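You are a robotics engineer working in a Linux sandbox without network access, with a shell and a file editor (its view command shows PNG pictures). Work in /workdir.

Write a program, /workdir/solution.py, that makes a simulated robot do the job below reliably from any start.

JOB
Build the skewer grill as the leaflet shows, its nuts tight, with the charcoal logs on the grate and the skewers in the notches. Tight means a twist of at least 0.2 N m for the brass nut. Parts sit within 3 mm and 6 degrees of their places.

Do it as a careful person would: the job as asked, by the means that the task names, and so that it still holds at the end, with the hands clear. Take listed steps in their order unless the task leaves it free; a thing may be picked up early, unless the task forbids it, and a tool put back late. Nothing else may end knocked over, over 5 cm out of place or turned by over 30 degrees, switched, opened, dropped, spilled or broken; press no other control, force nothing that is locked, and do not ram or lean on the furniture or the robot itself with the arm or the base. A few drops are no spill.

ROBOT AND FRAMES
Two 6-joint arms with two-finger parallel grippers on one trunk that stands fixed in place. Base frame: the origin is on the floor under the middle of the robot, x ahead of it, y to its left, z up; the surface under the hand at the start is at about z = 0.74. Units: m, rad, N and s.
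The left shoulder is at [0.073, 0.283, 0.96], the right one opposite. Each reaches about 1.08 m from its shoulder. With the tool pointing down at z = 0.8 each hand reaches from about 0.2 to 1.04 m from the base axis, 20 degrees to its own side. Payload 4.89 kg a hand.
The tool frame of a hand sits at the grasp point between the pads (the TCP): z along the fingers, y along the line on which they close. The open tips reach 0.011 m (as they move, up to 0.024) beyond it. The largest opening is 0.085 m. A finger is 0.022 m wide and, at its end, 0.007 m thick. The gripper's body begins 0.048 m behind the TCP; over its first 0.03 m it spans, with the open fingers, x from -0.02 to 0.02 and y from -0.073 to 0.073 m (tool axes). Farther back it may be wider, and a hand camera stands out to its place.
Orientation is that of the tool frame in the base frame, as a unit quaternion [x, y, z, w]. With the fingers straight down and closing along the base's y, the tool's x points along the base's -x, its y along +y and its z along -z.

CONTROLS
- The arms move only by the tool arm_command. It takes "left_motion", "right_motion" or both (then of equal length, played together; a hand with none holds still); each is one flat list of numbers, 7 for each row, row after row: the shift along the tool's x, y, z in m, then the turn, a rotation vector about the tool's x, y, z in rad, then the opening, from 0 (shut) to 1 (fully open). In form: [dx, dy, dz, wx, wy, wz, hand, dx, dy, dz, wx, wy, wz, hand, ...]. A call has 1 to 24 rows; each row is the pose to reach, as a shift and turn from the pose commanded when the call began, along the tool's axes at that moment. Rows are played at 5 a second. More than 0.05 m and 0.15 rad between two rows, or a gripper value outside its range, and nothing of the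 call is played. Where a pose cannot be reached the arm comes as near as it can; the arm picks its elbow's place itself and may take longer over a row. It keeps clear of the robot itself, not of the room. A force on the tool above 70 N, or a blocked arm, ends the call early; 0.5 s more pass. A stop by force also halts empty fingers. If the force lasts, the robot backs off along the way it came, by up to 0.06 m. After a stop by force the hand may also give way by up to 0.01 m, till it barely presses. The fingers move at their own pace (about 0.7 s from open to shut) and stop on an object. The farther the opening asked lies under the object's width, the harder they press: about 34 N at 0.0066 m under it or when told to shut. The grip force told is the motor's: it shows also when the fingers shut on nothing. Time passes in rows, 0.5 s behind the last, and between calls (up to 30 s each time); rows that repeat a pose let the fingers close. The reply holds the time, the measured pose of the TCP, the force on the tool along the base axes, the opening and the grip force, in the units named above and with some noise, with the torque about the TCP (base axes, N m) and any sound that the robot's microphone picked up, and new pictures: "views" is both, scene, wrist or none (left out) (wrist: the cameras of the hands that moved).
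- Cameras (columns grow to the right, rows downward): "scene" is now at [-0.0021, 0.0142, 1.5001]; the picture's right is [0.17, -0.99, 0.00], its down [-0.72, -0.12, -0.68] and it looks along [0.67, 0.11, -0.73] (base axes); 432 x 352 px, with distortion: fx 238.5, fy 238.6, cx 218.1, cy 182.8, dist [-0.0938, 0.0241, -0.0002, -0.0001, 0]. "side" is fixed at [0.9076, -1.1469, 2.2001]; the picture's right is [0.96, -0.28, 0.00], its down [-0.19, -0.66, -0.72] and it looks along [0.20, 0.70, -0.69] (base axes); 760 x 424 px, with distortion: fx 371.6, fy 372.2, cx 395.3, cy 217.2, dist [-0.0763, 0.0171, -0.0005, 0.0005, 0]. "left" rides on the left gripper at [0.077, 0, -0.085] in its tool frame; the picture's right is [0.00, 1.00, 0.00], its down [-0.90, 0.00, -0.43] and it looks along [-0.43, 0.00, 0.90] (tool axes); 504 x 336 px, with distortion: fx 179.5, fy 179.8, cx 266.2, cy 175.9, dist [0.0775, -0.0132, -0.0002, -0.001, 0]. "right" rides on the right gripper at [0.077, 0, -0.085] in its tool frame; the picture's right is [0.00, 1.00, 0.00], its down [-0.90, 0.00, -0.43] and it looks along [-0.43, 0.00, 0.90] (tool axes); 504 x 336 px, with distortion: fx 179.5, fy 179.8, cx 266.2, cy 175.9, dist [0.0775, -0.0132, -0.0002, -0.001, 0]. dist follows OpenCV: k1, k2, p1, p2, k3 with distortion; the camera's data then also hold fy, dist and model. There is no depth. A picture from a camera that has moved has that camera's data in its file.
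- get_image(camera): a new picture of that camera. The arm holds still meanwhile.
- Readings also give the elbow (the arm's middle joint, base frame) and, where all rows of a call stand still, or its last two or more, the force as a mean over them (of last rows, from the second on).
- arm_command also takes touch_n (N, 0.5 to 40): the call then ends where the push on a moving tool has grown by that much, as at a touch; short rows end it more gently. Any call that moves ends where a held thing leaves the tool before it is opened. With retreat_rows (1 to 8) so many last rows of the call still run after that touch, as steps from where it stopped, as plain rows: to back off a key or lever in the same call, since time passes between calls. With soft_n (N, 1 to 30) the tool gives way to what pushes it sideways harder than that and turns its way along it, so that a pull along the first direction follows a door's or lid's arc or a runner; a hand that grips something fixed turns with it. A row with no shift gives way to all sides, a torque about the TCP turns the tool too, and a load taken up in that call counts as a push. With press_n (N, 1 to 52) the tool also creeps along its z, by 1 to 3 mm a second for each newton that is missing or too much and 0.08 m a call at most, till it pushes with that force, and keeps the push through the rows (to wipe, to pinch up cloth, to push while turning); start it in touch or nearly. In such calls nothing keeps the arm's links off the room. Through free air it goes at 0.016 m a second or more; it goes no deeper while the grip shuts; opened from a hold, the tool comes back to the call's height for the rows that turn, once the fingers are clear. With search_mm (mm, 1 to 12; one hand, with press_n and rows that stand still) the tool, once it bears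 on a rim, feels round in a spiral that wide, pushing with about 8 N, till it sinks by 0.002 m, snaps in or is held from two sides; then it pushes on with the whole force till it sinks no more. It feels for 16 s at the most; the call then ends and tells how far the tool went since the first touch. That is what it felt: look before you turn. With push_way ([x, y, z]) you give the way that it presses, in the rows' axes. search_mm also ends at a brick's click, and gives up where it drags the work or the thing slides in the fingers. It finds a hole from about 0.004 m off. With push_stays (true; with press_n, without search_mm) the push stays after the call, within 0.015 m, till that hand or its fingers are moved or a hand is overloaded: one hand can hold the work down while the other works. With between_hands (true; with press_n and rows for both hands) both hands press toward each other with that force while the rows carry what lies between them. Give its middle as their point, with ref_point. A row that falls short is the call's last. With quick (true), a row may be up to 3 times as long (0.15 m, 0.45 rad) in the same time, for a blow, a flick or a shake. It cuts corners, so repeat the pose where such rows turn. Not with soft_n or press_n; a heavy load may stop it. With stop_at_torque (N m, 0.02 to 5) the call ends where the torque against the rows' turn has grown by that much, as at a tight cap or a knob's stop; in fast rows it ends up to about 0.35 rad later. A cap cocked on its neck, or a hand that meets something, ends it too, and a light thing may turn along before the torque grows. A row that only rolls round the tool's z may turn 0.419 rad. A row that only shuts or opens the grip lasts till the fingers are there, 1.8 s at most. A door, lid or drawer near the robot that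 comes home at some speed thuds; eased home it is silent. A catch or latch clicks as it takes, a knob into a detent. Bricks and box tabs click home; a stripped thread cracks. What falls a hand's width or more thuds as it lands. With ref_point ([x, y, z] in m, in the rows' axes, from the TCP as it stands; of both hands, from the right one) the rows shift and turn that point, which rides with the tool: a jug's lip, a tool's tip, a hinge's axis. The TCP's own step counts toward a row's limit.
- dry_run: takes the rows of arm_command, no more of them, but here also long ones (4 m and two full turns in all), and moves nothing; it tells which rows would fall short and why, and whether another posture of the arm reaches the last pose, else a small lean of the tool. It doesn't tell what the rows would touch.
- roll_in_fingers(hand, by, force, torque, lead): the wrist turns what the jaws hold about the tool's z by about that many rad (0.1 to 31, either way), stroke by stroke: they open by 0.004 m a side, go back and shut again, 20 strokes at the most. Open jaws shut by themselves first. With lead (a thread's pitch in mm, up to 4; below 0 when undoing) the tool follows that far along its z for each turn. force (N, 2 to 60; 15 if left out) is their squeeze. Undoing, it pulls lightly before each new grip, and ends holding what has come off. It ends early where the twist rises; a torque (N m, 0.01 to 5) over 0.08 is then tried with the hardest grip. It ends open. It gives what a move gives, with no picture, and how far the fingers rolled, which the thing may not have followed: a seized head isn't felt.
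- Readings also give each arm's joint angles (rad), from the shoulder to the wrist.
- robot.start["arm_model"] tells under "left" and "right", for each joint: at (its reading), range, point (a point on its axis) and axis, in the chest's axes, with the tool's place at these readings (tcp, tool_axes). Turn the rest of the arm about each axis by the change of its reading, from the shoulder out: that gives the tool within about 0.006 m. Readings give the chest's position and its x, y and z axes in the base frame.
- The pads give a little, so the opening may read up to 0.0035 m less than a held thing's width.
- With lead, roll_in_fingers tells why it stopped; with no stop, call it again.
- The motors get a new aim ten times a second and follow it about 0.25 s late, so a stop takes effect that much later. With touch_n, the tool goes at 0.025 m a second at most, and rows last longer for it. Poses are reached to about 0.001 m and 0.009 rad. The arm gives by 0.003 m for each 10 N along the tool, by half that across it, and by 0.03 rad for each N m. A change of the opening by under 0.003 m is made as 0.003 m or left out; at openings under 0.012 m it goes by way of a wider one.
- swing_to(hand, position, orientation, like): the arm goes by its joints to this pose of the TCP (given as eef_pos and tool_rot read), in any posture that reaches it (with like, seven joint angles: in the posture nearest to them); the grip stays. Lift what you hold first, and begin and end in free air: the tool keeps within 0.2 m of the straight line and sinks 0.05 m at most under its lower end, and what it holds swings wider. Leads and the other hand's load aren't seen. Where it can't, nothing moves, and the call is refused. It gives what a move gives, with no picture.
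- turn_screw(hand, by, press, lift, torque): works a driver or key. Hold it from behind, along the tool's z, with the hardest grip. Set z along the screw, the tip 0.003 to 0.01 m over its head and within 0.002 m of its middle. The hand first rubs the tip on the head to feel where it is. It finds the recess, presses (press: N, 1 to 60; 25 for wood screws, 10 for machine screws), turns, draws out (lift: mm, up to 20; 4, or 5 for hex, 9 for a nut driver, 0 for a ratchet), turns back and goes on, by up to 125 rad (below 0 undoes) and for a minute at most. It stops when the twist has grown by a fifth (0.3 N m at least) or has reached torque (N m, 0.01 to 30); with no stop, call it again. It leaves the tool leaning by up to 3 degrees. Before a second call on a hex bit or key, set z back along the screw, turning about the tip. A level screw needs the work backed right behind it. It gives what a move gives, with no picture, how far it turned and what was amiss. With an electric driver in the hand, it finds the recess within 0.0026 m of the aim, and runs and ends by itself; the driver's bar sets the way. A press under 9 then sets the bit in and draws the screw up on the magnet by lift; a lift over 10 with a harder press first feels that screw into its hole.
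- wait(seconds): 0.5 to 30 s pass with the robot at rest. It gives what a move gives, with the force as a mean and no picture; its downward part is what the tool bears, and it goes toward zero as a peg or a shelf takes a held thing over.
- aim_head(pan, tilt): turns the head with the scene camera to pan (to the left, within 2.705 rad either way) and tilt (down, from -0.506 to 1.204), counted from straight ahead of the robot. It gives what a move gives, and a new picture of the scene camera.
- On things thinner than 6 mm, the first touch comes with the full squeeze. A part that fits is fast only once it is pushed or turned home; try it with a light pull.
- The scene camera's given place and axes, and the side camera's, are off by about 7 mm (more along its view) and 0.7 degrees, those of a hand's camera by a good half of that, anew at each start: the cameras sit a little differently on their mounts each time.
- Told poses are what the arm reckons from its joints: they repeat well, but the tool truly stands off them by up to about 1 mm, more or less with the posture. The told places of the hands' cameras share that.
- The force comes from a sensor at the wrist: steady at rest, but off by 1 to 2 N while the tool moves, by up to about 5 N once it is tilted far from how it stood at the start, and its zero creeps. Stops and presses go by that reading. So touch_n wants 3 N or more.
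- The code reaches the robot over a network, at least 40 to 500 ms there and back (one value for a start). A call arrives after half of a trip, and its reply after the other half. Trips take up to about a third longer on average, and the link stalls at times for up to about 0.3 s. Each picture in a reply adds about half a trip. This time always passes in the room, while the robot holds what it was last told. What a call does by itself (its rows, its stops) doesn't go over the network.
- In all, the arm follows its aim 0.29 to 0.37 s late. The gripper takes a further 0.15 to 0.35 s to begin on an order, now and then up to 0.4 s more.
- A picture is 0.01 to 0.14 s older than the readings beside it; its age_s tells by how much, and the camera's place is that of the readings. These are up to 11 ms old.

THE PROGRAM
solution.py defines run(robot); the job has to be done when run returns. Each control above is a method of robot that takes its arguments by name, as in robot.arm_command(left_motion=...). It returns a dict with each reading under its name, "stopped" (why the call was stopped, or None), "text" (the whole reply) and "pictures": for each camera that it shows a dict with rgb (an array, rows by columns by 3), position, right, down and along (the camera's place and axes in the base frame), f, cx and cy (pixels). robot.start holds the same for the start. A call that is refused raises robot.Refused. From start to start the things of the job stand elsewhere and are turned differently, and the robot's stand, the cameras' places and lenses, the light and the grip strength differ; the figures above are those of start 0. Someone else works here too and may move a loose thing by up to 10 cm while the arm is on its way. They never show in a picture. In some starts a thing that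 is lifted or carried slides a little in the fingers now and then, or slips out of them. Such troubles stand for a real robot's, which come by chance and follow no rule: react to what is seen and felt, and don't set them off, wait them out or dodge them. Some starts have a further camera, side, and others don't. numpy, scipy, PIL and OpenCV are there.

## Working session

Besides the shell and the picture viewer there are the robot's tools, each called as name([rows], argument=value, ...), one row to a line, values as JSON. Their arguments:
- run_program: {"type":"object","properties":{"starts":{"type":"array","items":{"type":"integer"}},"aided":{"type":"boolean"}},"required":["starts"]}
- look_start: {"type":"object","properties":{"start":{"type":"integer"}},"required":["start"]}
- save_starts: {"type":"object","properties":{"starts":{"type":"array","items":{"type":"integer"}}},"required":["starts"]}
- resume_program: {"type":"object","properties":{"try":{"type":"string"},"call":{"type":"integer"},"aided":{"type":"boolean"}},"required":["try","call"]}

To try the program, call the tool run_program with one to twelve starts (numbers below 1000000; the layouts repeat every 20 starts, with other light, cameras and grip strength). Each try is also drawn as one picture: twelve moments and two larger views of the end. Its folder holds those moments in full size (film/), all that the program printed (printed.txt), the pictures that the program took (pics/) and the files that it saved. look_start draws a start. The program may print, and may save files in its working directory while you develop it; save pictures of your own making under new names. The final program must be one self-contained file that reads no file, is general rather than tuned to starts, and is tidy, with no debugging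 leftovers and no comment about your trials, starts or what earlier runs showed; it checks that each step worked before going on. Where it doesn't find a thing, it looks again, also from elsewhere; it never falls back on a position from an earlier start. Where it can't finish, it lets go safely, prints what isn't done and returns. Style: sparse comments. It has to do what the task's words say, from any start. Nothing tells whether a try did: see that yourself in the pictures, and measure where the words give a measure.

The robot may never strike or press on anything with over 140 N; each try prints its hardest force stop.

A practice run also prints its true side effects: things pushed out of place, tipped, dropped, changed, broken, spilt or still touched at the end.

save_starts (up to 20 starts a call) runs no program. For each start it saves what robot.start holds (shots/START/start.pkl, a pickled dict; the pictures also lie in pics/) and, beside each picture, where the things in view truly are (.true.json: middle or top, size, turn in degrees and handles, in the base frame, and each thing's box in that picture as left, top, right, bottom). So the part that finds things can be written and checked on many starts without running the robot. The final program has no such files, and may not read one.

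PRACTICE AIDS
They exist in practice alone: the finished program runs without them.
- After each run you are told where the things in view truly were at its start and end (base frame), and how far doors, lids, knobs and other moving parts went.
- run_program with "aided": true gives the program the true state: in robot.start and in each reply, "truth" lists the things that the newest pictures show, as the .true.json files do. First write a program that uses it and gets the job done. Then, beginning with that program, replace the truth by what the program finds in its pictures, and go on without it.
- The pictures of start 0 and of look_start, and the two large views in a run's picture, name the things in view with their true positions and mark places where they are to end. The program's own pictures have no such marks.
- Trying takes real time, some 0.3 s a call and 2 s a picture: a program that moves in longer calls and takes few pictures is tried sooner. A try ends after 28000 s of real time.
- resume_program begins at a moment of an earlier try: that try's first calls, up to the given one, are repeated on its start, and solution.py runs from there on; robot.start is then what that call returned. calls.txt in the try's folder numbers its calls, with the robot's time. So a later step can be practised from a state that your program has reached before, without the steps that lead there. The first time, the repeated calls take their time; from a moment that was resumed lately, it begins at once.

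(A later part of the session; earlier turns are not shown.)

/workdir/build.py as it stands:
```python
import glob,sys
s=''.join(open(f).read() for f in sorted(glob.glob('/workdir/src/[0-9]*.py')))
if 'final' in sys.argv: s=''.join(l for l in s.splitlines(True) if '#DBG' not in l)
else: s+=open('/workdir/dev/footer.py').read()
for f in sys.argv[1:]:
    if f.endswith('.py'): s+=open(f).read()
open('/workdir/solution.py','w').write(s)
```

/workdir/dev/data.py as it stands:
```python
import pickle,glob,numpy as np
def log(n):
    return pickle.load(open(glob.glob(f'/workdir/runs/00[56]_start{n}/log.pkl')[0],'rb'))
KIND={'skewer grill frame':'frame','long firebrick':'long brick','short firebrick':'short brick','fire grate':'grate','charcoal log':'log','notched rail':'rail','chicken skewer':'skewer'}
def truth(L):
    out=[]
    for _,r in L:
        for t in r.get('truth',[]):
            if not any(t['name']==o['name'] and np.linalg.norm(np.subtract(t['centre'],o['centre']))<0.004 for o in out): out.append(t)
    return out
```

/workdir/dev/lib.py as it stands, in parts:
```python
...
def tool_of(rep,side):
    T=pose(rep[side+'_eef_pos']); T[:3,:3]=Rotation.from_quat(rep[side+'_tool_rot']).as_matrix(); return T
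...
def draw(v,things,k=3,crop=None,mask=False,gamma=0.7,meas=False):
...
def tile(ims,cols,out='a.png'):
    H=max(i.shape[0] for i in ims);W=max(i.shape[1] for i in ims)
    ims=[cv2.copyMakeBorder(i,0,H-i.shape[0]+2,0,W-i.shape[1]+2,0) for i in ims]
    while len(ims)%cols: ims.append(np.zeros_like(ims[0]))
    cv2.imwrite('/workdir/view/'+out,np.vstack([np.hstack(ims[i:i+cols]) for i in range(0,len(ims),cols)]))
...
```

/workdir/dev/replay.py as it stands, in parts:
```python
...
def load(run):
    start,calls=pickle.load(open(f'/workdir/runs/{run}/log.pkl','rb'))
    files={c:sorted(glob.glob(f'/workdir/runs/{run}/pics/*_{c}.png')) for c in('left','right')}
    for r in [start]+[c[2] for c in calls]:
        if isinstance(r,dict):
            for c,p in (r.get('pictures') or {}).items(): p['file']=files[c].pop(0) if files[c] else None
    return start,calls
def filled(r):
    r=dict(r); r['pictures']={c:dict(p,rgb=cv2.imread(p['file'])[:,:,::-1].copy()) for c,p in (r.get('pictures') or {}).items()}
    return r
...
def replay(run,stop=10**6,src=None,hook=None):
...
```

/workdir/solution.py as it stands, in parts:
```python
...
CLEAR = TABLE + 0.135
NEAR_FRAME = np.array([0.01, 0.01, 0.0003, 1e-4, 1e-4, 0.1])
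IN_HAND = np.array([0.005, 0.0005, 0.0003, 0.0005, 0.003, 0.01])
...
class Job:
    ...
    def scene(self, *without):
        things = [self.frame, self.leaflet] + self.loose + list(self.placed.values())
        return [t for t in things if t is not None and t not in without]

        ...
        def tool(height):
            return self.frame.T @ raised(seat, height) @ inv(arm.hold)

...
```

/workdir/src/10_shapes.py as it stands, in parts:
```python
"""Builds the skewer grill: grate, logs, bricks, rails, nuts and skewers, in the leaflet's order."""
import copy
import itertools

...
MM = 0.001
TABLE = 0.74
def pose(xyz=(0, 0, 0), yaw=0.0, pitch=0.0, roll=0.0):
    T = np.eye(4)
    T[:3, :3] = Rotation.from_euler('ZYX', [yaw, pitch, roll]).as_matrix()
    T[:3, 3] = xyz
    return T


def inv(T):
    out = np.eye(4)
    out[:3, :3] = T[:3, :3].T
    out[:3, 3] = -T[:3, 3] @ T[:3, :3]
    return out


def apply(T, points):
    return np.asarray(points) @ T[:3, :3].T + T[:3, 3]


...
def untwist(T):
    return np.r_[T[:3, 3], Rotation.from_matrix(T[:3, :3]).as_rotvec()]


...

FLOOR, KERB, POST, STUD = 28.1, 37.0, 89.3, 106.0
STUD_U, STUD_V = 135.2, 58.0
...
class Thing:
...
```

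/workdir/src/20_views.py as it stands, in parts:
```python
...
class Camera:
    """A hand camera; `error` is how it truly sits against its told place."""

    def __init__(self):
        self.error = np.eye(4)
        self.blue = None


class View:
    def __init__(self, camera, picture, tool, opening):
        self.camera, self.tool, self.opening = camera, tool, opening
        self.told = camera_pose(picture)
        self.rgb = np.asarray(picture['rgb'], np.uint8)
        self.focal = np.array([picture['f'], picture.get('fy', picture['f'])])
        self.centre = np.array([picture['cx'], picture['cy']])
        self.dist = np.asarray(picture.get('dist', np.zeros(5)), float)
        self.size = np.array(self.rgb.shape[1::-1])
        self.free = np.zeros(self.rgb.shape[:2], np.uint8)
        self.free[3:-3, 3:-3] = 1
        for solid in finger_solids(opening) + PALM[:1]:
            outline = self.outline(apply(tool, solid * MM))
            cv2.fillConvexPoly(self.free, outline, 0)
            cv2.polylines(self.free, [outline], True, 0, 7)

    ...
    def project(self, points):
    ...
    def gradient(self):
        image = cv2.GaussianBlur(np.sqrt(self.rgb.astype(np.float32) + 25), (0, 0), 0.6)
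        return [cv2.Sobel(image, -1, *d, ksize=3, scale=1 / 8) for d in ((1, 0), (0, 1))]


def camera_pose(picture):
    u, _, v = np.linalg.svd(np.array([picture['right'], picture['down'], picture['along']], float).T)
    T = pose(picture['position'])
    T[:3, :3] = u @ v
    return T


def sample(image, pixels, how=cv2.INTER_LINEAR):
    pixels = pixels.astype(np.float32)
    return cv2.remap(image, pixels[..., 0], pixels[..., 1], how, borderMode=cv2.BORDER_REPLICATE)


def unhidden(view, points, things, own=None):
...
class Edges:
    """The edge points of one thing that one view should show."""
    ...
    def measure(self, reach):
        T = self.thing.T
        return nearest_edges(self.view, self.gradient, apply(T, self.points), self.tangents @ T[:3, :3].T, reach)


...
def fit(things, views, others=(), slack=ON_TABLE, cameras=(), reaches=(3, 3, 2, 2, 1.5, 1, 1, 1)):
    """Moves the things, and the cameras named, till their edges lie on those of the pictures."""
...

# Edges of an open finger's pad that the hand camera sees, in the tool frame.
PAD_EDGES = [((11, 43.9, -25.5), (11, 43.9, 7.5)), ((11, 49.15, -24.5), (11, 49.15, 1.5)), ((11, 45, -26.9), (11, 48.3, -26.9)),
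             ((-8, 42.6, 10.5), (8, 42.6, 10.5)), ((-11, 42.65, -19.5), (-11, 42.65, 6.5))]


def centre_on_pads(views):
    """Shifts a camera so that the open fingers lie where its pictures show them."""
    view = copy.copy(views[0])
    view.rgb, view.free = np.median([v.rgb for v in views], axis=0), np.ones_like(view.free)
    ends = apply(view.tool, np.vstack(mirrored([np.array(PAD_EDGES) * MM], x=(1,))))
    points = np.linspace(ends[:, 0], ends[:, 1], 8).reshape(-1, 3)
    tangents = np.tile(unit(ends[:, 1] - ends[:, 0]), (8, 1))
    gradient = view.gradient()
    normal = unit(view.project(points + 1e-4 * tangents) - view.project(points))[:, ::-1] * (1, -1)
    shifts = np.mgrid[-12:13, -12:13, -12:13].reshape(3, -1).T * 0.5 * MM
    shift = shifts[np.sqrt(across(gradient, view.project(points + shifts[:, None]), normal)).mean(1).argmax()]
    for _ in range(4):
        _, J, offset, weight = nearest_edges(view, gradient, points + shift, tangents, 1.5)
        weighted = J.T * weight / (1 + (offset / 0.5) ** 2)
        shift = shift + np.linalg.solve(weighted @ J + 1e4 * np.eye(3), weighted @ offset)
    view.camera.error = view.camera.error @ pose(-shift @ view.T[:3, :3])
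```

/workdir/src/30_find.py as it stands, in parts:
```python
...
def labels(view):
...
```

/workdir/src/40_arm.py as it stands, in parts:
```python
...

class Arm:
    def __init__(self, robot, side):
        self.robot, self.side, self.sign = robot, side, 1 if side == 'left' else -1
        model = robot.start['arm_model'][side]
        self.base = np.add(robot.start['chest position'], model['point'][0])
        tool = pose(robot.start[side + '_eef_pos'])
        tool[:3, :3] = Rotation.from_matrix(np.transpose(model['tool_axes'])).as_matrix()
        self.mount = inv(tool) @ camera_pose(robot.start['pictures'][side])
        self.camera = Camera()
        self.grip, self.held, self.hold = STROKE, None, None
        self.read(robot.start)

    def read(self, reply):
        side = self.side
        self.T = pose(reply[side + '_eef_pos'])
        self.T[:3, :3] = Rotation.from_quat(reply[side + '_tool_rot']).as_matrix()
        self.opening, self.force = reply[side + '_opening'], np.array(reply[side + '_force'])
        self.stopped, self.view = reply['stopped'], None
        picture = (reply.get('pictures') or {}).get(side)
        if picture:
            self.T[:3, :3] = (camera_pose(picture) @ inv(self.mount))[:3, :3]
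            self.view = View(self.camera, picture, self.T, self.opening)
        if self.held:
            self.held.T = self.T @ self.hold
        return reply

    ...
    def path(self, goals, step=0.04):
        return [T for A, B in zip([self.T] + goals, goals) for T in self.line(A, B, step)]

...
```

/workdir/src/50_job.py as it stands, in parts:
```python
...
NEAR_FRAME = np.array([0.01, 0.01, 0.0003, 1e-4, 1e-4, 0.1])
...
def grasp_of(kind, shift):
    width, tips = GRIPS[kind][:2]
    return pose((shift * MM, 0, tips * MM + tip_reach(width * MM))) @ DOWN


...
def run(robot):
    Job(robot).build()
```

```bash
cd /workdir && grep -n -E "TROUBLE|TEXT|refound|REFUSED" runs/00[78]*/notes.txt | cut -c1-260; for r in 3 5; do echo == $r; grep -B6 -A3 -E "TEXT" runs/008_start$r/notes.txt | cut -c1-200; done; grep -h "held" runs/00[78]*/notes.txt | awk '{print}' | python3 -c "
import sys,re
for l in sys.stdin:
    m=re.search(r'held \[(.*?)\]',l)
    if m:
        x=[float(a) for a in m.group(1).split()]
        if abs(x[0])>1.5 or abs(x[2])>1 or abs(x[4])>8: print(l.strip()[:130])
"
```

```text
runs/007_start3/notes.txt:9:30 TEXT stopped in row 11 (right hand): the held thing left the tool; the commanded pose is now the measured one
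runs/008_start0/notes.txt:135:168 TEXT right hand out of reach, approached as far as the arm can: row 17 (row 17: joint 3 at its end (1 is at the shoulder); short by 0.008 m and 0.0 rad)
runs/008_start0/notes.txt:142:174 TEXT right hand out of reach, approached as far as the arm can: row 3 (row 3: joint 3 at its end (1 is at the shoulder); short by 0.017 m and 0.0 rad)
runs/008_start0/notes.txt:151:181 TEXT right hand out of reach, approached as far as the arm can: row 14 (row 14: joint 3 at its end (1 is at the shoulder); short by 0.027 m and 0.0 rad)
runs/008_start0/notes.txt:154:182 TEXT right hand out of reach, approached as far as the arm can: row 1 (row 1: joint 3 at its end (1 is at the shoulder); short by 0.005 m and 0.0 rad)
runs/008_start0/notes.txt:157:183 TEXT right hand out of reach, approached as far as the arm can: row 1 (row 1: joint 3 at its end (1 is at the shoulder); short by 0.023 m and 0.0 rad)
runs/008_start0/notes.txt:159:184 TEXT right hand out of reach, approached as far as the arm can: row 3 (row 3: joint 3 at its end (1 is at the shoulder); short by 0.006 m and 0.0 rad)
runs/008_start0/notes.txt:161:187 TEXT right hand out of reach, approached as far as the arm can: row 2 (row 2: joint 3 at its end (1 is at the shoulder); short by 0.009 m and 0.0 rad)
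runs/008_start2/notes.txt:20:39 TROUBLE moved
runs/008_start2/notes.txt:21:44 refound [(array([ 0.52, -0.01,  0.74]), np.float64(0.7227394400840274))]
runs/008_start2/notes.txt:73:99 TROUBLE moved
runs/008_start2/notes.txt:74:103 refound [(array([ 0.6 , -0.08,  0.74]), np.float64(0.6111111111111112))]
runs/008_start2/notes.txt:78:106 TROUBLE moved
runs/008_start2/notes.txt:79:110 refound [(array([ 0.6 , -0.08,  0.74]), np.float64(0.625))]
runs/008_start2/notes.txt:83:113 TROUBLE moved
runs/008_start2/notes.txt:84:117 refound [(array([ 0.6 , -0.08,  0.74]), np.float64(0.6111111111111112))]
runs/008_start3/notes.txt:75:90 TROUBLE moved
runs/008_start3/notes.txt:76:94 refound [(array([0.47, 0.32, 0.74]), np.float64(0.9004329004329005))]
runs/008_start3/notes.txt:97:115 TEXT heard: thud / row 7 (left hand): the held thing left the tool; the commanded pose is now the measured one
runs/008_start3/notes.txt:98:115 TROUBLE the left arm was stopped on its way: row 7 (left hand): the held thing left the tool; the commanded pose is now the measured one
runs/008_start3/notes.txt:99:119 refound []
runs/008_start5/notes.txt:6:25 TROUBLE moved
runs/008_start5/notes.txt:7:29 refound [(array([ 0.65, -0.14,  0.74]), np.float64(0.7418431597023469))]
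== 3
108 choose long brick [912.2 280.3] (63.4, 58.0) 0.7 left (0, 0.048)
109   part [-2.6 -2.6 -0.0 0.0 -0.0 11.0] 0.981
110   part [1.8 -0.1 -0.0 -0.0 -0.0 1.0] 0.851
112   down None [-0.2 0.6 0.1 -0.3 2.8 1.9]
113   shut 0.0179 [-0.1 0.3 1.0]
114   held [-0.1 -0.2 -0.1 0.0 -0.3 5.7] 0.857 F [-0.4 -0.6 -1.4] open 0.0179
115 TEXT heard: thud / row 7 (left hand): the held thing left the tool; the commanded pose is now the measured one
115 TROUBLE the left arm was stopped on its way: row 7 (left hand): the held thing left the tool; the commanded pose is now the measured one
119 refound []
== 5
30   held [-1.9 -1.6 0.4 0.0 1.3 2.2] 0.717 F [0.1 0.3 -4.4] open 0.0581
101   held [1.8 -0.8 -0.0 0.0 0.1 14.7] 0.842 F [0.3 0.4 -1.8] open 0.0179
141   held [2.2 0.2 -0.0 -0.0 0.2 -3.0] 0.786 F [0.2 -0.5 -2.0] open 0.0181
142   held [-3.0 -0.1 -0.1 -0.0 -0.0 2.7] 0.932 F [0.2 -0.2 -1.2] open 0.0181
154   held [2.2 -0.7 -0.1 0.0 -0.0 13.3] 0.761 F [0.5 -0.5 -1.7] open 0.0181
155   held [-2.6 0.5 -0.1 -0.0 0.4 -4.8] 0.757 F [0.1 -0.1 -1.1] open 0.0181
```

```bash
cd /workdir && cat runs/007_start3/notes.txt | cut -c1-200; python3 - <<'E'
import pickle,numpy as np
for run,idx in(('007_start3',range(27,30)),('008_start3',range(111,116))):
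    s,c=pickle.load(open(f'runs/{run}/log.pkl','rb'))
    for i in idx:
        n,k,r=c[i]
        side='left' if 'left_motion' in k else 'right'
        print(run,i+1,n,len(k[side+'_motion'])//7,r['t'],r[side+'_eef_pos'],r[side+'_opening'],r[side+'_grip_force'],r['stopped'])
    print(np.array(c[idx[-2] if run[2]=='8' else idx[-1]][1][side+'_motion']).reshape(-1,7).round(3)[:12])
E
sed -n 1,60p runs/008_start3/printed.txt; cat shots/20/*.true.json 2>/dev/null | head -c 1500; ls shots/20 shots/20/pics 2>/dev/null
```

```text
15 camera left [ 2.73 -2.16 -4.17 -2.08 -4.14  2.02]
23 camera right [ 1.57  1.79  0.42 -0.75 -4.7   0.31]
23 choose grate [ 0.58 -0.22] (0, 0) 0.3 right (-30, 0.0852)
24   part [ 1.53 -0.05  0.    0.    0.   -4.8 ] 0.8918
25   part [ 3.08 -3.59 -0.   -0.    0.   -1.42] 0.3212
27   down None [-0.51 -0.12  0.47 -2.   -0.03  0.12]
28   shut 0.0581 [-0.1 -0.6  0. ]
29   held [-0.62 -0.18 -0.14 -0.   -0.62  1.45] 0.2142 F [-0.4  0.  -4.1] open 0.0581
30 TEXT stopped in row 11 (right hand): the held thing left the tool; the commanded pose is now the measured one
30 Traceback (most recent call last):
  File "solution.py", line 929, in run
    try: _run(Logged(robot))
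         ~~~~^^^^^^^^^^^^^^^
  File "solution.py", line 899, in run
    Job(robot).build()
    ~~~~~~~~~~~~~~~~^^
  File "solution.py", line 893, in build
    self.put(arm, place, seat)
    ~~~~~~~~^^^^^^^^^^^^^^^^^^
  File "solution.py", line 850, in put
    self.travel(arm, tool(max(entry + 0.015, (STUD + 15 - place[2]) * MM)), look=True)
    ~~~~~~~~~~~^^^^^^^^^^^^^^^^^^^^^^^^^^^^^^^^^^^^^^^^^^^^^^^^^^^^^^^^^^^^^^^^^^^^^^^
  File "solution.py", line 764, in travel
    raise Trouble(f'the {arm.side} arm was stopped on its way: {arm.stopped}')
<run_path>.Trouble: the right arm was stopped on its way: stopped in row 11 (right hand): the held thing left the tool; the commanded pose is now the measured one

shots/20:
pics
start.pkl

shots/20/pics:
000_left.json
000_left.png
000_left.true.json
000_right.json
000_right.png
000_right.true.json
000_scene.json
000_scene.png
000_scene.true.json
000_side.json
000_side.png
000_side.true.jsonTraceback (most recent call last):
  File "<stdin>", line 3, in <module>
FileNotFoundError: [Errno 2] No such file or directory: 'runs/007_start3/log.pkl'
```

```bash
cd /workdir && export OMP_NUM_THREADS=1 OPENBLAS_NUM_THREADS=1 && python3 - <<'E'
import re
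p='src/20_views.py'; s=open(p).read()
s=s.replace('''    """A hand camera; `error` is how it truly sits against its told place."""

    def __init__(self):
        self.error = np.eye(4)
        self.blue = None
''','''    """A hand camera: its told place on the tool, and how it truly sits against that."""

    def __init__(self, mount):
        self.mount, self.error = mount, np.eye(4)
        self.blue = None
''')
s=s.replace("        self.told = camera_pose(picture)\n","        self.told = tool @ camera.mount\n")
open(p,'w').write(s)
p='src/40_arm.py'; s=open(p).read()
s=s.replace('''        tool = pose(robot.start[side + '_eef_pos'])
        tool[:3, :3] = Rotation.from_matrix(np.transpose(model['tool_axes'])).as_matrix()
        self.mount = inv(tool) @ camera_pose(robot.start['pictures'][side])
        self.camera = Camera()
''','''        self.camera = Camera(inv(told_tool(robot.start, side)) @ camera_pose(robot.start['pictures'][side]))
''')
s=s.replace('''        self.T = pose(reply[side + '_eef_pos'])
        self.T[:3, :3] = Rotation.from_quat(reply[side + '_tool_rot']).as_matrix()
''','''        self.T = told_tool(reply, side)
''')
s=s.replace("            self.T[:3, :3] = (camera_pose(picture) @ inv(self.mount))[:3, :3]\n","")
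s=s.replace('''class Arm:
''','''def told_tool(reply, side):
    T = pose(reply[side + '_eef_pos'])
    T[:3, :3] = Rotation.from_quat(reply[side + '_tool_rot']).as_matrix()
    return T


class Arm:
''')
open(p,'w').write(s)
p='src/10_shapes.py'; s=open(p).read()
s=s.replace("FLOOR, KERB, POST, STUD = 28.1, 37.0, 89.3, 106.0","FLOOR, KERB, POST, STUD = 29.0, 37.0, 89.0, 106.0")
open(p,'w').write(s)
E
python3 build.py
cat > dev/u2.py <<'E'
import sys; sys.path.insert(0,'/workdir/dev')
from replay import *
import time
run=sys.argv[1]
def hook(G):
    J=G['Job']; cal=J.calibrate
    def c2(s,arm,views):
        cal(s,arm,views); np=G['np']
        T={t['name']:t for t in s.robot.start['truth']} if 0 else None
        print(run,arm.side,'frame',(s.frame.T[:3,3]*1000).round(1),round(np.degrees(G['yaw_of'](s.frame.T)),2),'err',(G['untwist'](arm.camera.error)*1000).round(1))
        f=G['Thing']('frame',s.frame.T.copy()); out=[]
        for v in views[-5:]:
            f.T=s.frame.T.copy(); G['fit']([f],[v],[t for t in s.scene() if t is not s.frame],G['NEAR_FRAME']*[1,1,10,1,1,1]); d=G['untwist'](G['inv'](s.frame.T)@f.T)*1000; out.append(d[[0,1,2,5]])
        print('    single',np.array(out).round(1).tolist())
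    J.calibrate=c2
    cop=G['centre_on_pads']
    def p2(views):
        e=views[0].camera.error.copy(); cop(views); print('   pad shift (cam axes)',(G['untwist'](G['inv'](e)@views[0].camera.error)*1000).round(1)[:3])
    G['centre_on_pads']=p2
G,job=replay(run,23,'/workdir/solution.py',hook)
start,calls=load(run)
for r in [start]+[c[2] for c in calls[:23]]:
    t=[t for t in r.get('truth',[]) if 'frame' in t['name']]
    if t: print({k:v for k,v in t[0].items() if k in('centre','yaw','middle','turn')}); break
E
(python3 dev/u2.py 008_start0; python3 dev/u2.py 008_start2) > /tmp/a.txt & (python3 dev/u2.py 008_start3; python3 dev/u2.py 008_start5) > /tmp/b.txt; wait; cat /tmp/a.txt /tmp/b.txt
```

```text
   pad shift (cam axes) [-0.3 -0.   0.8]
008_start0 left frame [810.7  78.5 740. ] 89.86 err [ 3.6  0.   1.2  4.5 -2.3  4.3]
    single [[0.3, 0.1, -1.0, -1.0], [0.5, -0.6, -1.2, -0.3], [-0.2, -0.3, -1.0, 1.1], [-0.4, 0.2, -1.2, -0.8], [0.2, 0.3, -1.3, 0.2]]
   pad shift (cam axes) [-0.2 -0.2  0.8]
008_start0 right frame [810.9  78.5 740. ] 89.79 err [ 1.   4.9 11.8 -6.9  3.7  2.5]
    single [[0.1, 0.2, -0.9, -1.0], [0.2, -0.5, -1.5, -2.0], [-0.0, -0.3, -0.9, -1.4], [-0.0, -0.1, -1.0, 0.3], [0.2, 0.4, -1.0, 2.5]]
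{'centre': [0.811, 0.079, 0.793], 'yaw': 90.0}
   pad shift (cam axes) [-0.3  0.2  0.9]
008_start2 left frame [710.1 -60.1 740. ] 89.99 err [-0.8  2.6 -4.9 -5.8  6.2 12.9]
    single [[0.4, 0.1, -0.8, 2.0], [0.3, -0.6, -0.8, 0.2], [-0.6, -0.4, -0.2, 0.5], [-0.4, 0.1, -0.7, 1.3], [0.2, 0.7, -0.6, -1.5]]
   pad shift (cam axes) [-0.2 -0.1  0.9]
008_start2 right frame [709.8 -59.8 740. ] 90.0 err [-3.1 -1.   1.4 -1.9  8.6 -6.8]
    single [[-0.2, 0.0, -0.8, -0.1], [0.8, -0.4, -1.0, 0.7], [0.1, -0.3, -0.6, -1.3], [-0.4, 0.1, -0.6, 1.1], [-0.1, 0.4, -0.7, -0.6]]
{'centre': [0.71, -0.06, 0.793], 'yaw': -90.0}
   pad shift (cam axes) [-0.2 -0.2  0.8]
008_start3 left frame [652.8 -21.  740. ] 95.61 err [ 1.5 -2.1 -3.6 -1.5 -4.1  2.1]
    single [[0.3, 0.1, -0.8, -0.8], [-0.1, -0.5, -0.8, -0.2], [-0.1, -0.1, -1.0, 1.8], [-0.1, -0.1, -0.7, 1.1], [0.2, 0.3, -0.4, -0.2]]
   pad shift (cam axes) [-0.1  0.   1.2]
008_start3 right frame [653.  -21.1 740. ] 95.57 err [ 1.3 -0.2  0.4 -1.2 -4.6 -0.3]
    single [[0.5, 0.5, -0.7, -0.0], [0.3, -0.3, -1.5, 0.4], [0.1, -0.5, -0.8, -0.9], [-0.4, -0.3, -0.8, -1.9], [-0.3, 0.5, -1.0, 0.5]]
{'centre': [0.653, -0.021, 0.793], 'yaw': -84.0}
   pad shift (cam axes) [-0.7 -0.2  1.9]
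008_start5 left frame [708.7  90.3 740. ] 90.05 err [ 1.8  0.1 -1.7 -2.4  3.5 -9.9]
    single [[0.7, -0.2, -2.3, 0.5], [0.3, -1.0, -2.6, -1.0], [-0.9, -0.5, -2.4, 3.0], [-0.7, 0.5, -3.0, -1.7], [0.1, 0.5, -3.0, -0.4]]
   pad shift (cam axes) [-0.2  0.2  0.5]
008_start5 right frame [710.1  90.3 740. ] 89.92 err [-0.7  0.9 -0.2 -1.8 -4.2 -7.1]
    single [[-0.1, 0.2, -0.5, -0.4], [0.5, 0.0, -1.1, -0.9], [0.0, -0.4, -0.2, -2.2], [-0.3, -0.1, -0.6, 0.4], [-0.2, 0.6, -0.7, 2.3]]
{'centre': [0.71, 0.09, 0.793], 'yaw': -90.0}
```

```bash
cd /workdir && export OMP_NUM_THREADS=1 OPENBLAS_NUM_THREADS=1 && python3 - <<'E'
p='src/20_views.py'; s=open(p).read()
s=s[:s.index("\n\n# Edges of an open finger")]
open(p,'w').write(s)
p='src/50_job.py'; s=open(p).read()
s=s.replace("        centre_on_pads(views)\n","")
open(p,'w').write(s)
p='src/10_shapes.py'; s=open(p).read()
s=s.replace("import copy\n","")
open(p,'w').write(s)
E
tail -5 src/20_views.py; python3 build.py
cat >> dev/lib.py <<'E'
import replay as RP, pickle, os
def cams_of(run,ncal=23):
    f=f'/workdir/dev/cache_{run}.pkl'
    if not os.path.exists(f):
        G,job=RP.replay(run,ncal,'/workdir/solution.py')
        pickle.dump(({a.side:(a.camera.mount,a.camera.error,a.camera.blue) for a in job.arms},[(t.kind,t.T) for t in job.scene()]),open(f,'wb'))
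    d,sc=pickle.load(open(f,'rb')); cams={}
    for s,(m,e,b) in d.items(): cams[s]=Camera(m); cams[s].error=e; cams[s].blue=b
    return cams,[Thing(*t) for t in sc]
def view_at(run,n,cams,_c={}):
    if run not in _c: _c[run]=RP.load(run)[1]
    r=RP.filled(_c[run][n-1][2]); s=[s for s in('left','right') if s in r['pictures']][0]
    v=View(cams[s],r['pictures'][s],tool_of(r,s),r[s+'_opening']); v.reply=r; return v
E
cat > dev/u3.py <<'E'
from lib import *
run='008_start2'; cams,sc=cams_of(run); fr=sc[0]
ims=[]
v=view_at(run,32,cams)
rail=Thing('rail',v.tool@inv(grasp_of('rail',-46)))
fit([rail],[v],(),np.array([5,2,1,1,5,20])*MM); print(untwist(inv(v.tool@inv(grasp_of('rail',-46)))@rail.T)*1000)
fit([fr],[v],[rail],NEAR_FRAME)
ims.append(draw(v,[rail,fr],5,(170,0,370,200)))
ims.append(draw(v,[],5,(170,0,370,200)))
tile(ims,2)
E
cd dev && python3 u3.py
```

```text
        for mover, x in zip(movers, step.reshape(-1, 6)):
            if mover in things:
                mover.T = mover.T @ twist(x)
            else:
                mover.error = mover.error @ twist(x)
[-0.09  0.15  1.11 -0.02  2.37 -0.52]
```

View /workdir/view/a.png

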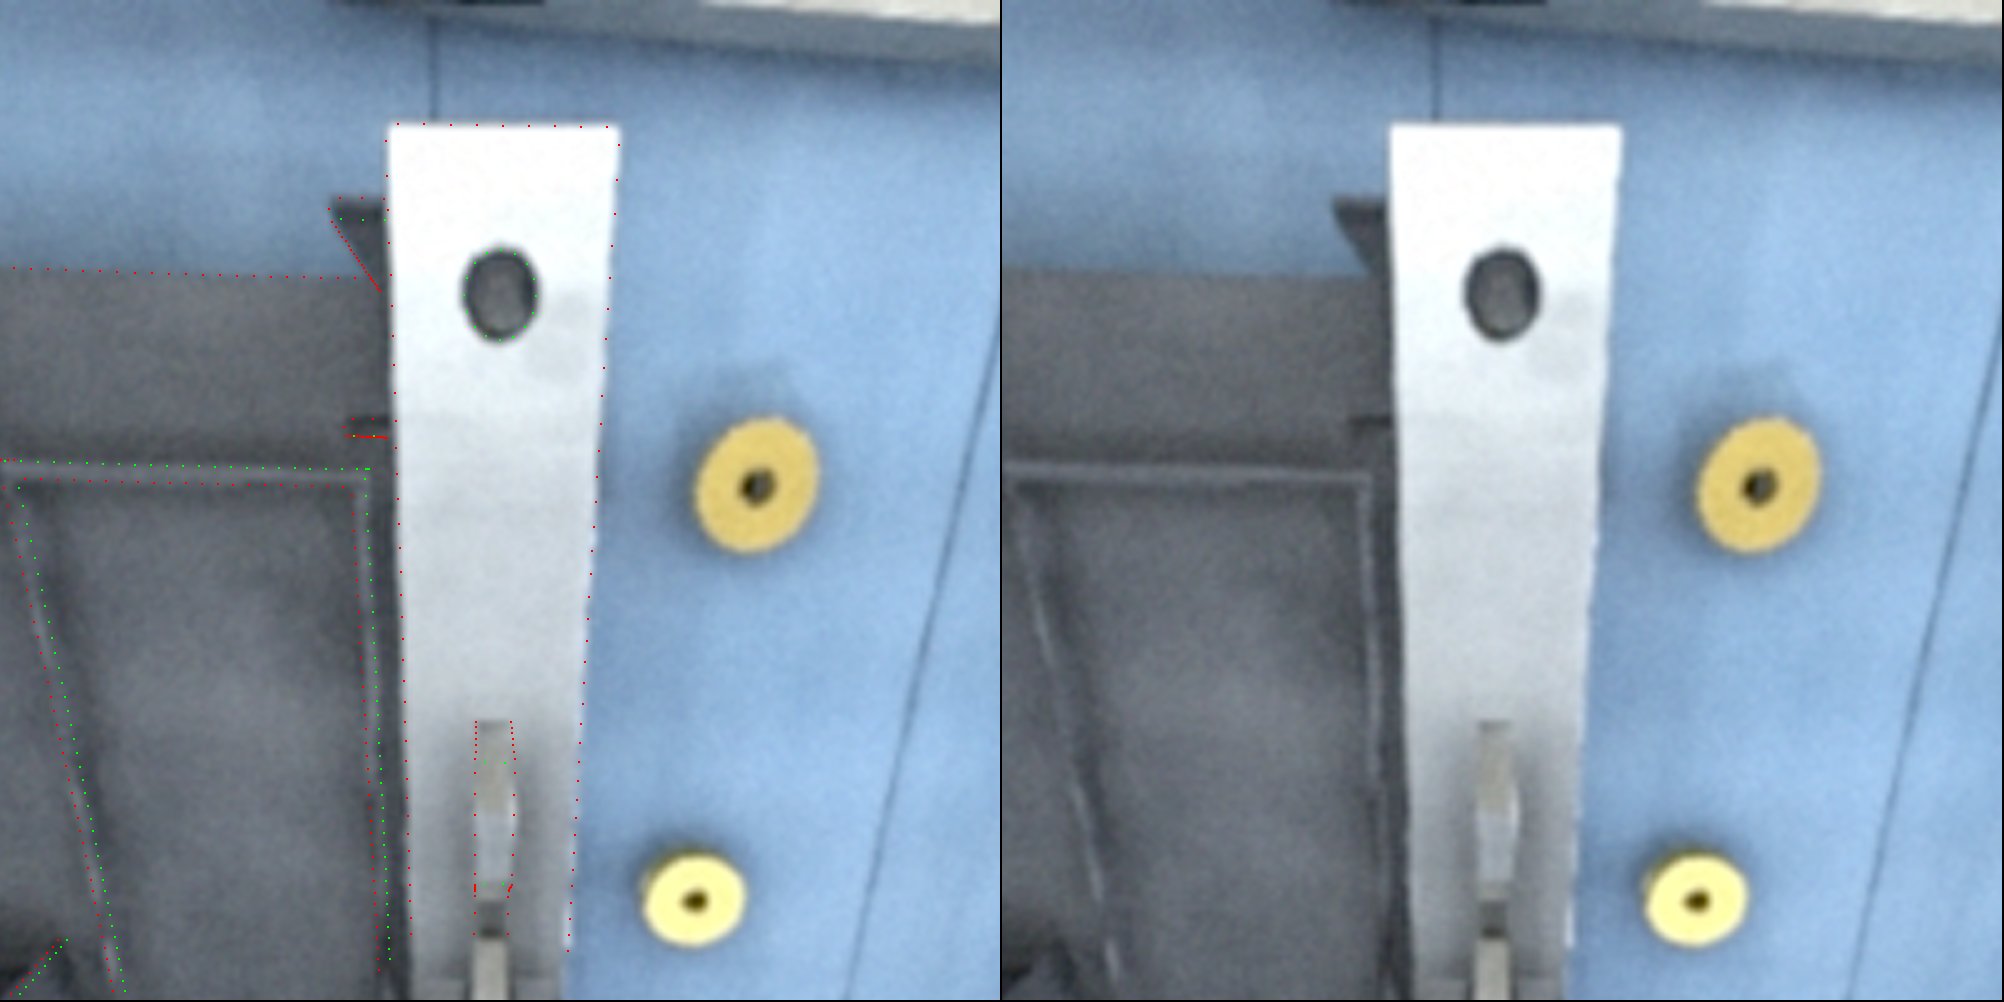

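```bash
cd /workdir && export OMP_NUM_THREADS=1 OPENBLAS_NUM_THREADS=1 && cat > dev/u4.py <<'E'
from lib import *
run='008_start2'; cams,sc=cams_of(run); fr=sc[0]
print(sorted({t['name'] for n in range(1,23) for t in RP.load(run)[1][n][2].get('truth',[])}) if 0 else '')
ims=[]
def parts(thing,view,others):
    points = apply(thing.T, thing.shape.inner); points = points[unhidden(view, points, others)]
    e = Edges(thing, view, view.gradient(), others + [thing])
    lab=sample(labels(view), view.project(points)[None], cv2.INTER_NEAREST)[0]
    _, _, offset, weight = e.measure(1.5)
    return np.bincount(lab,minlength=9),offset[e.rim].round(1),weight[e.rim].round(1)
for n,held in((59,0),(63,1),(65,1),(79,0),(83,1),(85,1)):
    v=view_at(run,n,cams)
    if held: t=Thing('nut',v.tool@inv(grasp_of('nut',0))); fit([t],[v],(),np.array([5,2,1,.1,.1,1])*MM); print(untwist(inv(v.tool@inv(grasp_of('nut',0)))@t.T)*1000)
    else: t=Thing('nut',pose((*v.tool[:2,3],TABLE))); fit([t],[v])
    print(n,*parts(t,v,[]),sep='\n   ')
    c=v.project(t.middle); ims.append(draw(v,[t],6,(c[0]-40,c[1]-40,c[0]+40,c[1]+40)))
tile(ims,3)
names=set()
for c in RP.load(run)[1]:
    names|={t['name'] for t in c[2].get('truth',[])}
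print(names)
E
cd dev && python3 u4.py
```

```text
59
   [  0   0   0   0   0   0 142   8   0]
   [ 1.8 -2.2 -0.2  0.4 -2.3 -3.2  0.4  3.3  1.9  0.1 -2.8 -0.  -0.2  0.3 -0.2 -2.1 -1.7 -0.3  0.4 -2.6 -0.3  0.1  0.2 -0.1]
   [0.8 0.9 1.4 1.5 1.  1.4 1.4 0.8 0.7 1.4 0.7 0.  1.4 1.4 1.4 0.8 0.7 1.4 1.4 0.8 1.4 1.4 1.4 1.4]
[-0.03  0.23  0.32 -0.   -0.   -0.  ]
63
   [  1   0   0   0   0   0 126   8   0]
   [-0.2  0.1 -0.1  0.3  2.6  1.5 -2.  -3.1 -0.   0.1  3.5  2.4]
   [1.4 1.4 1.3 1.4 0.1 0.2 0.2 1.2 1.4 1.4 1.2 0.3]
[ 0.11  0.1   0.1  -0.   -0.    0.  ]
65
   [  0   0   2   5   0   0 128   0   0]
   [-0.1  0.  -0.   0.2 -3.  -2.9  2.8 -3.1  0.3  0.1  0.6 -2.9]
   [1.3 1.3 1.3 1.3 1.1 1.5 1.4 1.3 1.3 1.3 0.7 1.4]
79
   [  0   1   0   1   0   0 141   7   0]
   [-0.2  0.1 -0.2  0.2  0.2 -0.1  0.4 -1.6  0.2  0.4 -1.5 -1.1  3.5 -0.1 -0.1 -0.4  1.1 -0.1  0.1  1.8  1.6 -1.6  1.1  0.6]
   [1.2 1.2 1.3 1.3 1.3 1.3 1.2 0.8 1.2 0.8 0.6 0.8 1.3 1.3 1.3 1.3 1.3 1.3 1.3 0.6 0.8 0.9 0.9 0.8]
[ 0.71  0.12 -0.22 -0.    0.    0.  ]
83
   [  0   0   0   0   0   0 120  10   0]
   [ 0.1  0.1  0.5 -0.1 -2.5 -2.   2.3 -2.5  0.1 -0.1  2.5 -2.1]
   [1.4 1.4 1.  1.4 1.2 1.1 1.2 1.2 1.3 1.4 1.1 1.2]
[-0.42  0.25 -0.09 -0.   -0.    0.  ]
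85
   [  0   0   2   3   0   0 125   0   0]
   [-0.1  0.1 -0.1  0.1 -0.9 -2.5 -1.5  1.3  0.3 -0.1  0.5 -0. ]
   [1.4 1.4 1.4 1.3 1.1 0.9 0.6 0.2 1.3 1.3 1.4 1. ]
{'long firebrick', 'short firebrick', 'fire grate', 'skewer grill frame', 'notched rail', 'charcoal log', 'chicken skewer'}
```

View /workdir/view/a.png

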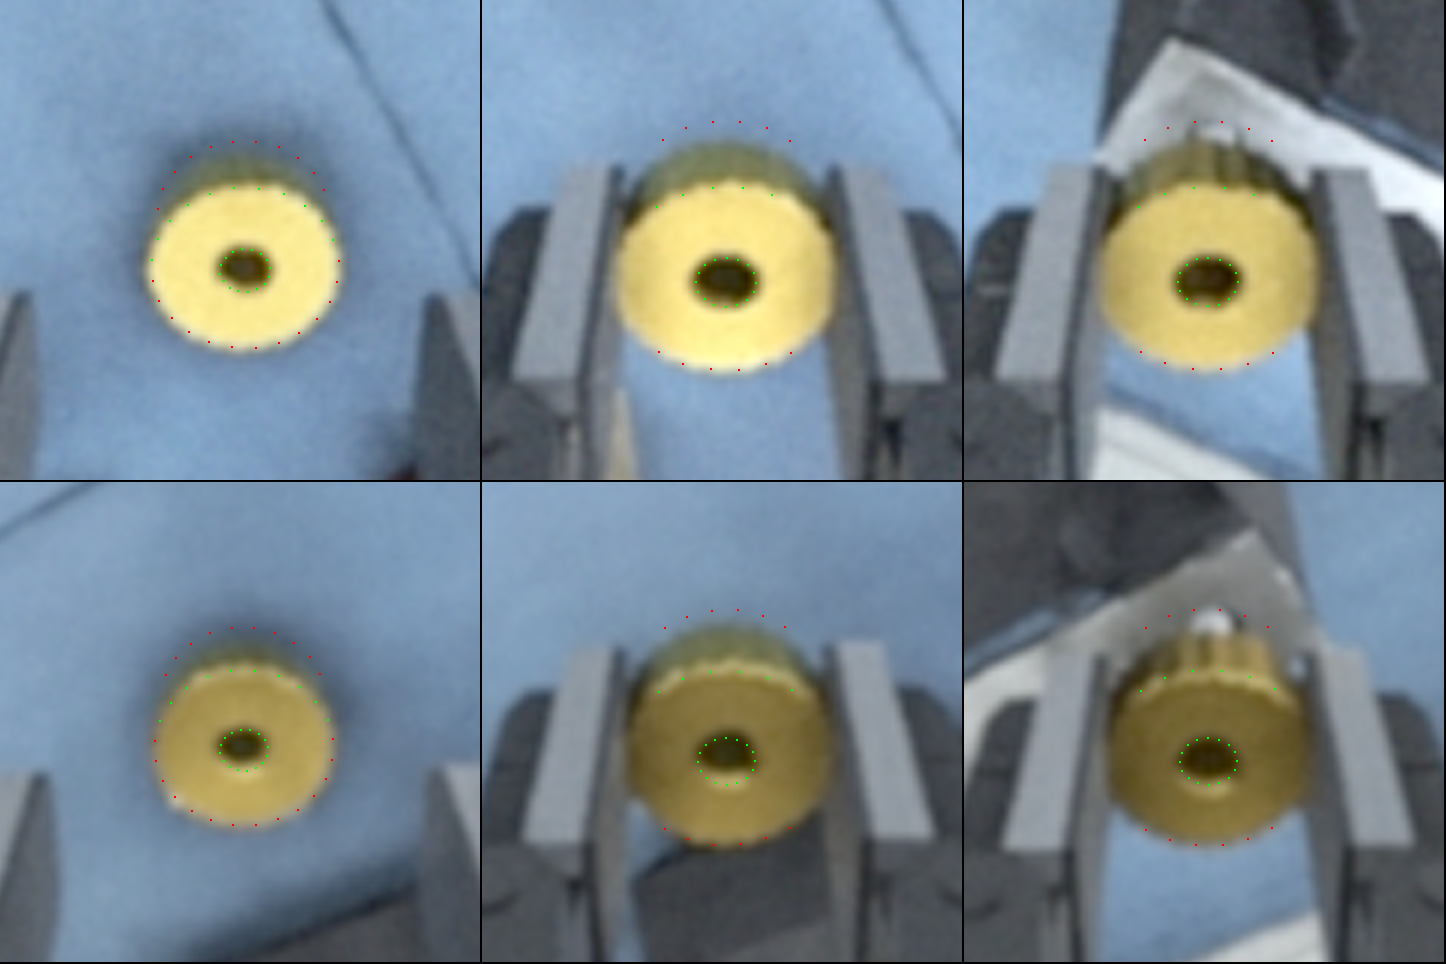

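```bash
cd /workdir && export OMP_NUM_THREADS=1 OPENBLAS_NUM_THREADS=1 && cat > dev/u5.py <<'E'
from lib import *
C=[]
for run in ('008_start2','008_start0','008_start3','008_start5'):
    cams,sc=cams_of(run); calls=RP.load(run)[1]
    nuts=[t for t in sc if t.kind=='nut']
    for n,c in enumerate(calls[:56 if run[-1] in '02' else 999],1):
        for s,p in (c[2].get('pictures') or {}).items():
            T=tool_of(c[2],s)@cams[s].mount@cams[s].error
            for t in nuts:
                d=t.middle-T[:3,3]; r=np.linalg.norm(d); el=np.degrees(np.arcsin(-d[2]/r)); q=apply(inv(T),t.middle)
                if q[2]>0 and abs(q[0]/q[2])<1.2 and abs(q[1]/q[2])<0.85 and el<40 and r<0.3: C.append((el+r*100,run,n,t,el,r))
C.sort(key=lambda c:c[0]); ims=[]
for _,run,n,t,el,r in C:
    cams,sc=cams_of(run); v=view_at(run,n,cams)
    if not unhidden(v,apply(t.T,t.shape.inner),[x for x in sc if x.kind!='nut']).all(): continue
    c=v.project(t.middle); print(run,n,round(el),round(r,2)); ims.append(draw(v,[t],8,(max(0,c[0]-22),max(0,c[1]-22),c[0]+22,c[1]+22)))
    if len(ims)==8: break
tile(ims,4)
E
cd dev && python3 u5.py
```

```text
008_start0 26 38 0.21
008_start0 30 38 0.21
008_start3 29 39 0.22
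008_start3 114 38 0.28
008_start3 110 40 0.28
```

View /workdir/view/a.png

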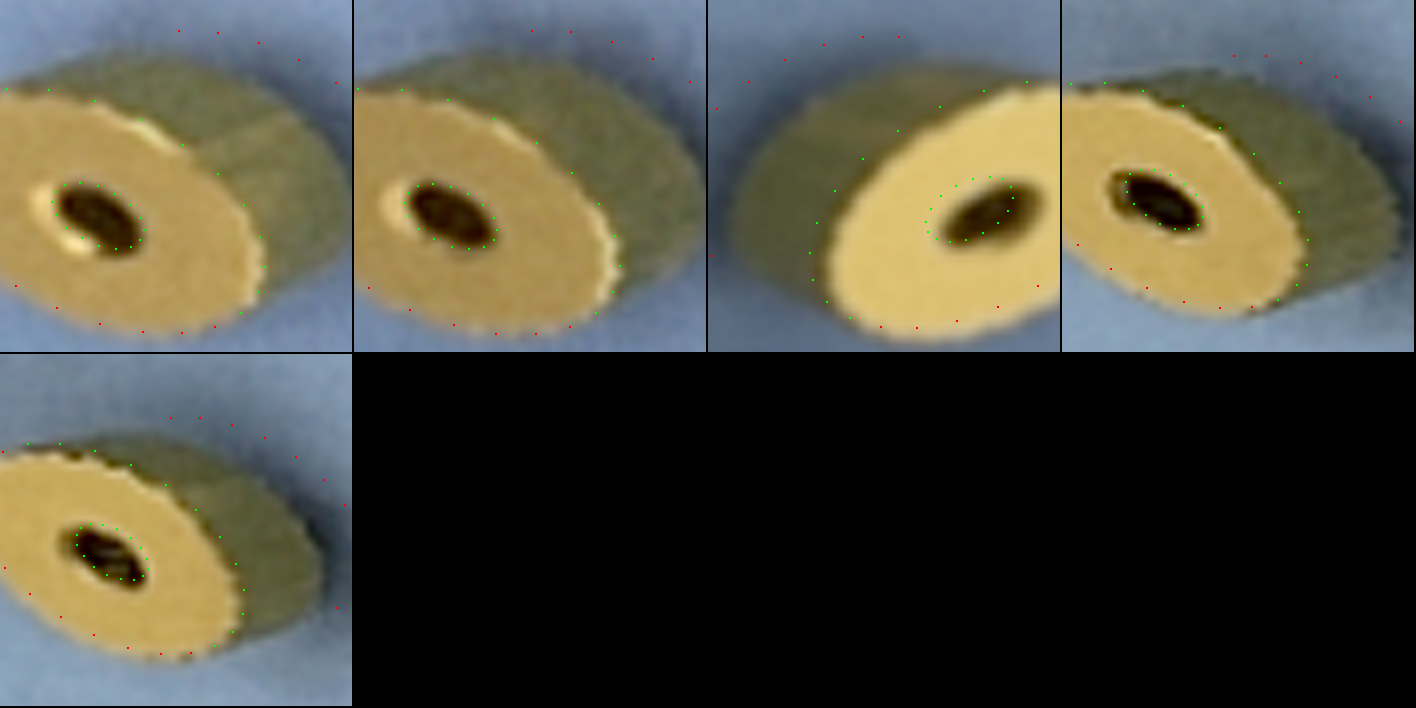

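```bash
cd /workdir && python3 -c "
import cv2
for f in ('l1','l4','l5','l6'): print(f,cv2.imread('view/%s.png'%f).shape)"; ls runs/003_start0/pics | tail -30 | tr '\n' ' '
```

```text
l1 (915, 1290, 3)
l4 (915, 1290, 3)
l5 (915, 1290, 3)
l6 (915, 1290, 3)
041_right.json 041_right.png 044_right.json 044_right.png 046_right.json 046_right.png 047_right.json 047_right.png 048_right.json 048_right.png 050_right.json 050_right.png 051_right.json 051_right.png 052_right.json 052_right.png 054_right.json 054_right.png 055_right.json 055_right.png 056_right.json 056_right.png 057_right.json 057_right.png 059_right.json 059_right.png 060_right.json 060_right.png 060_scene.json 060_scene.png 
```

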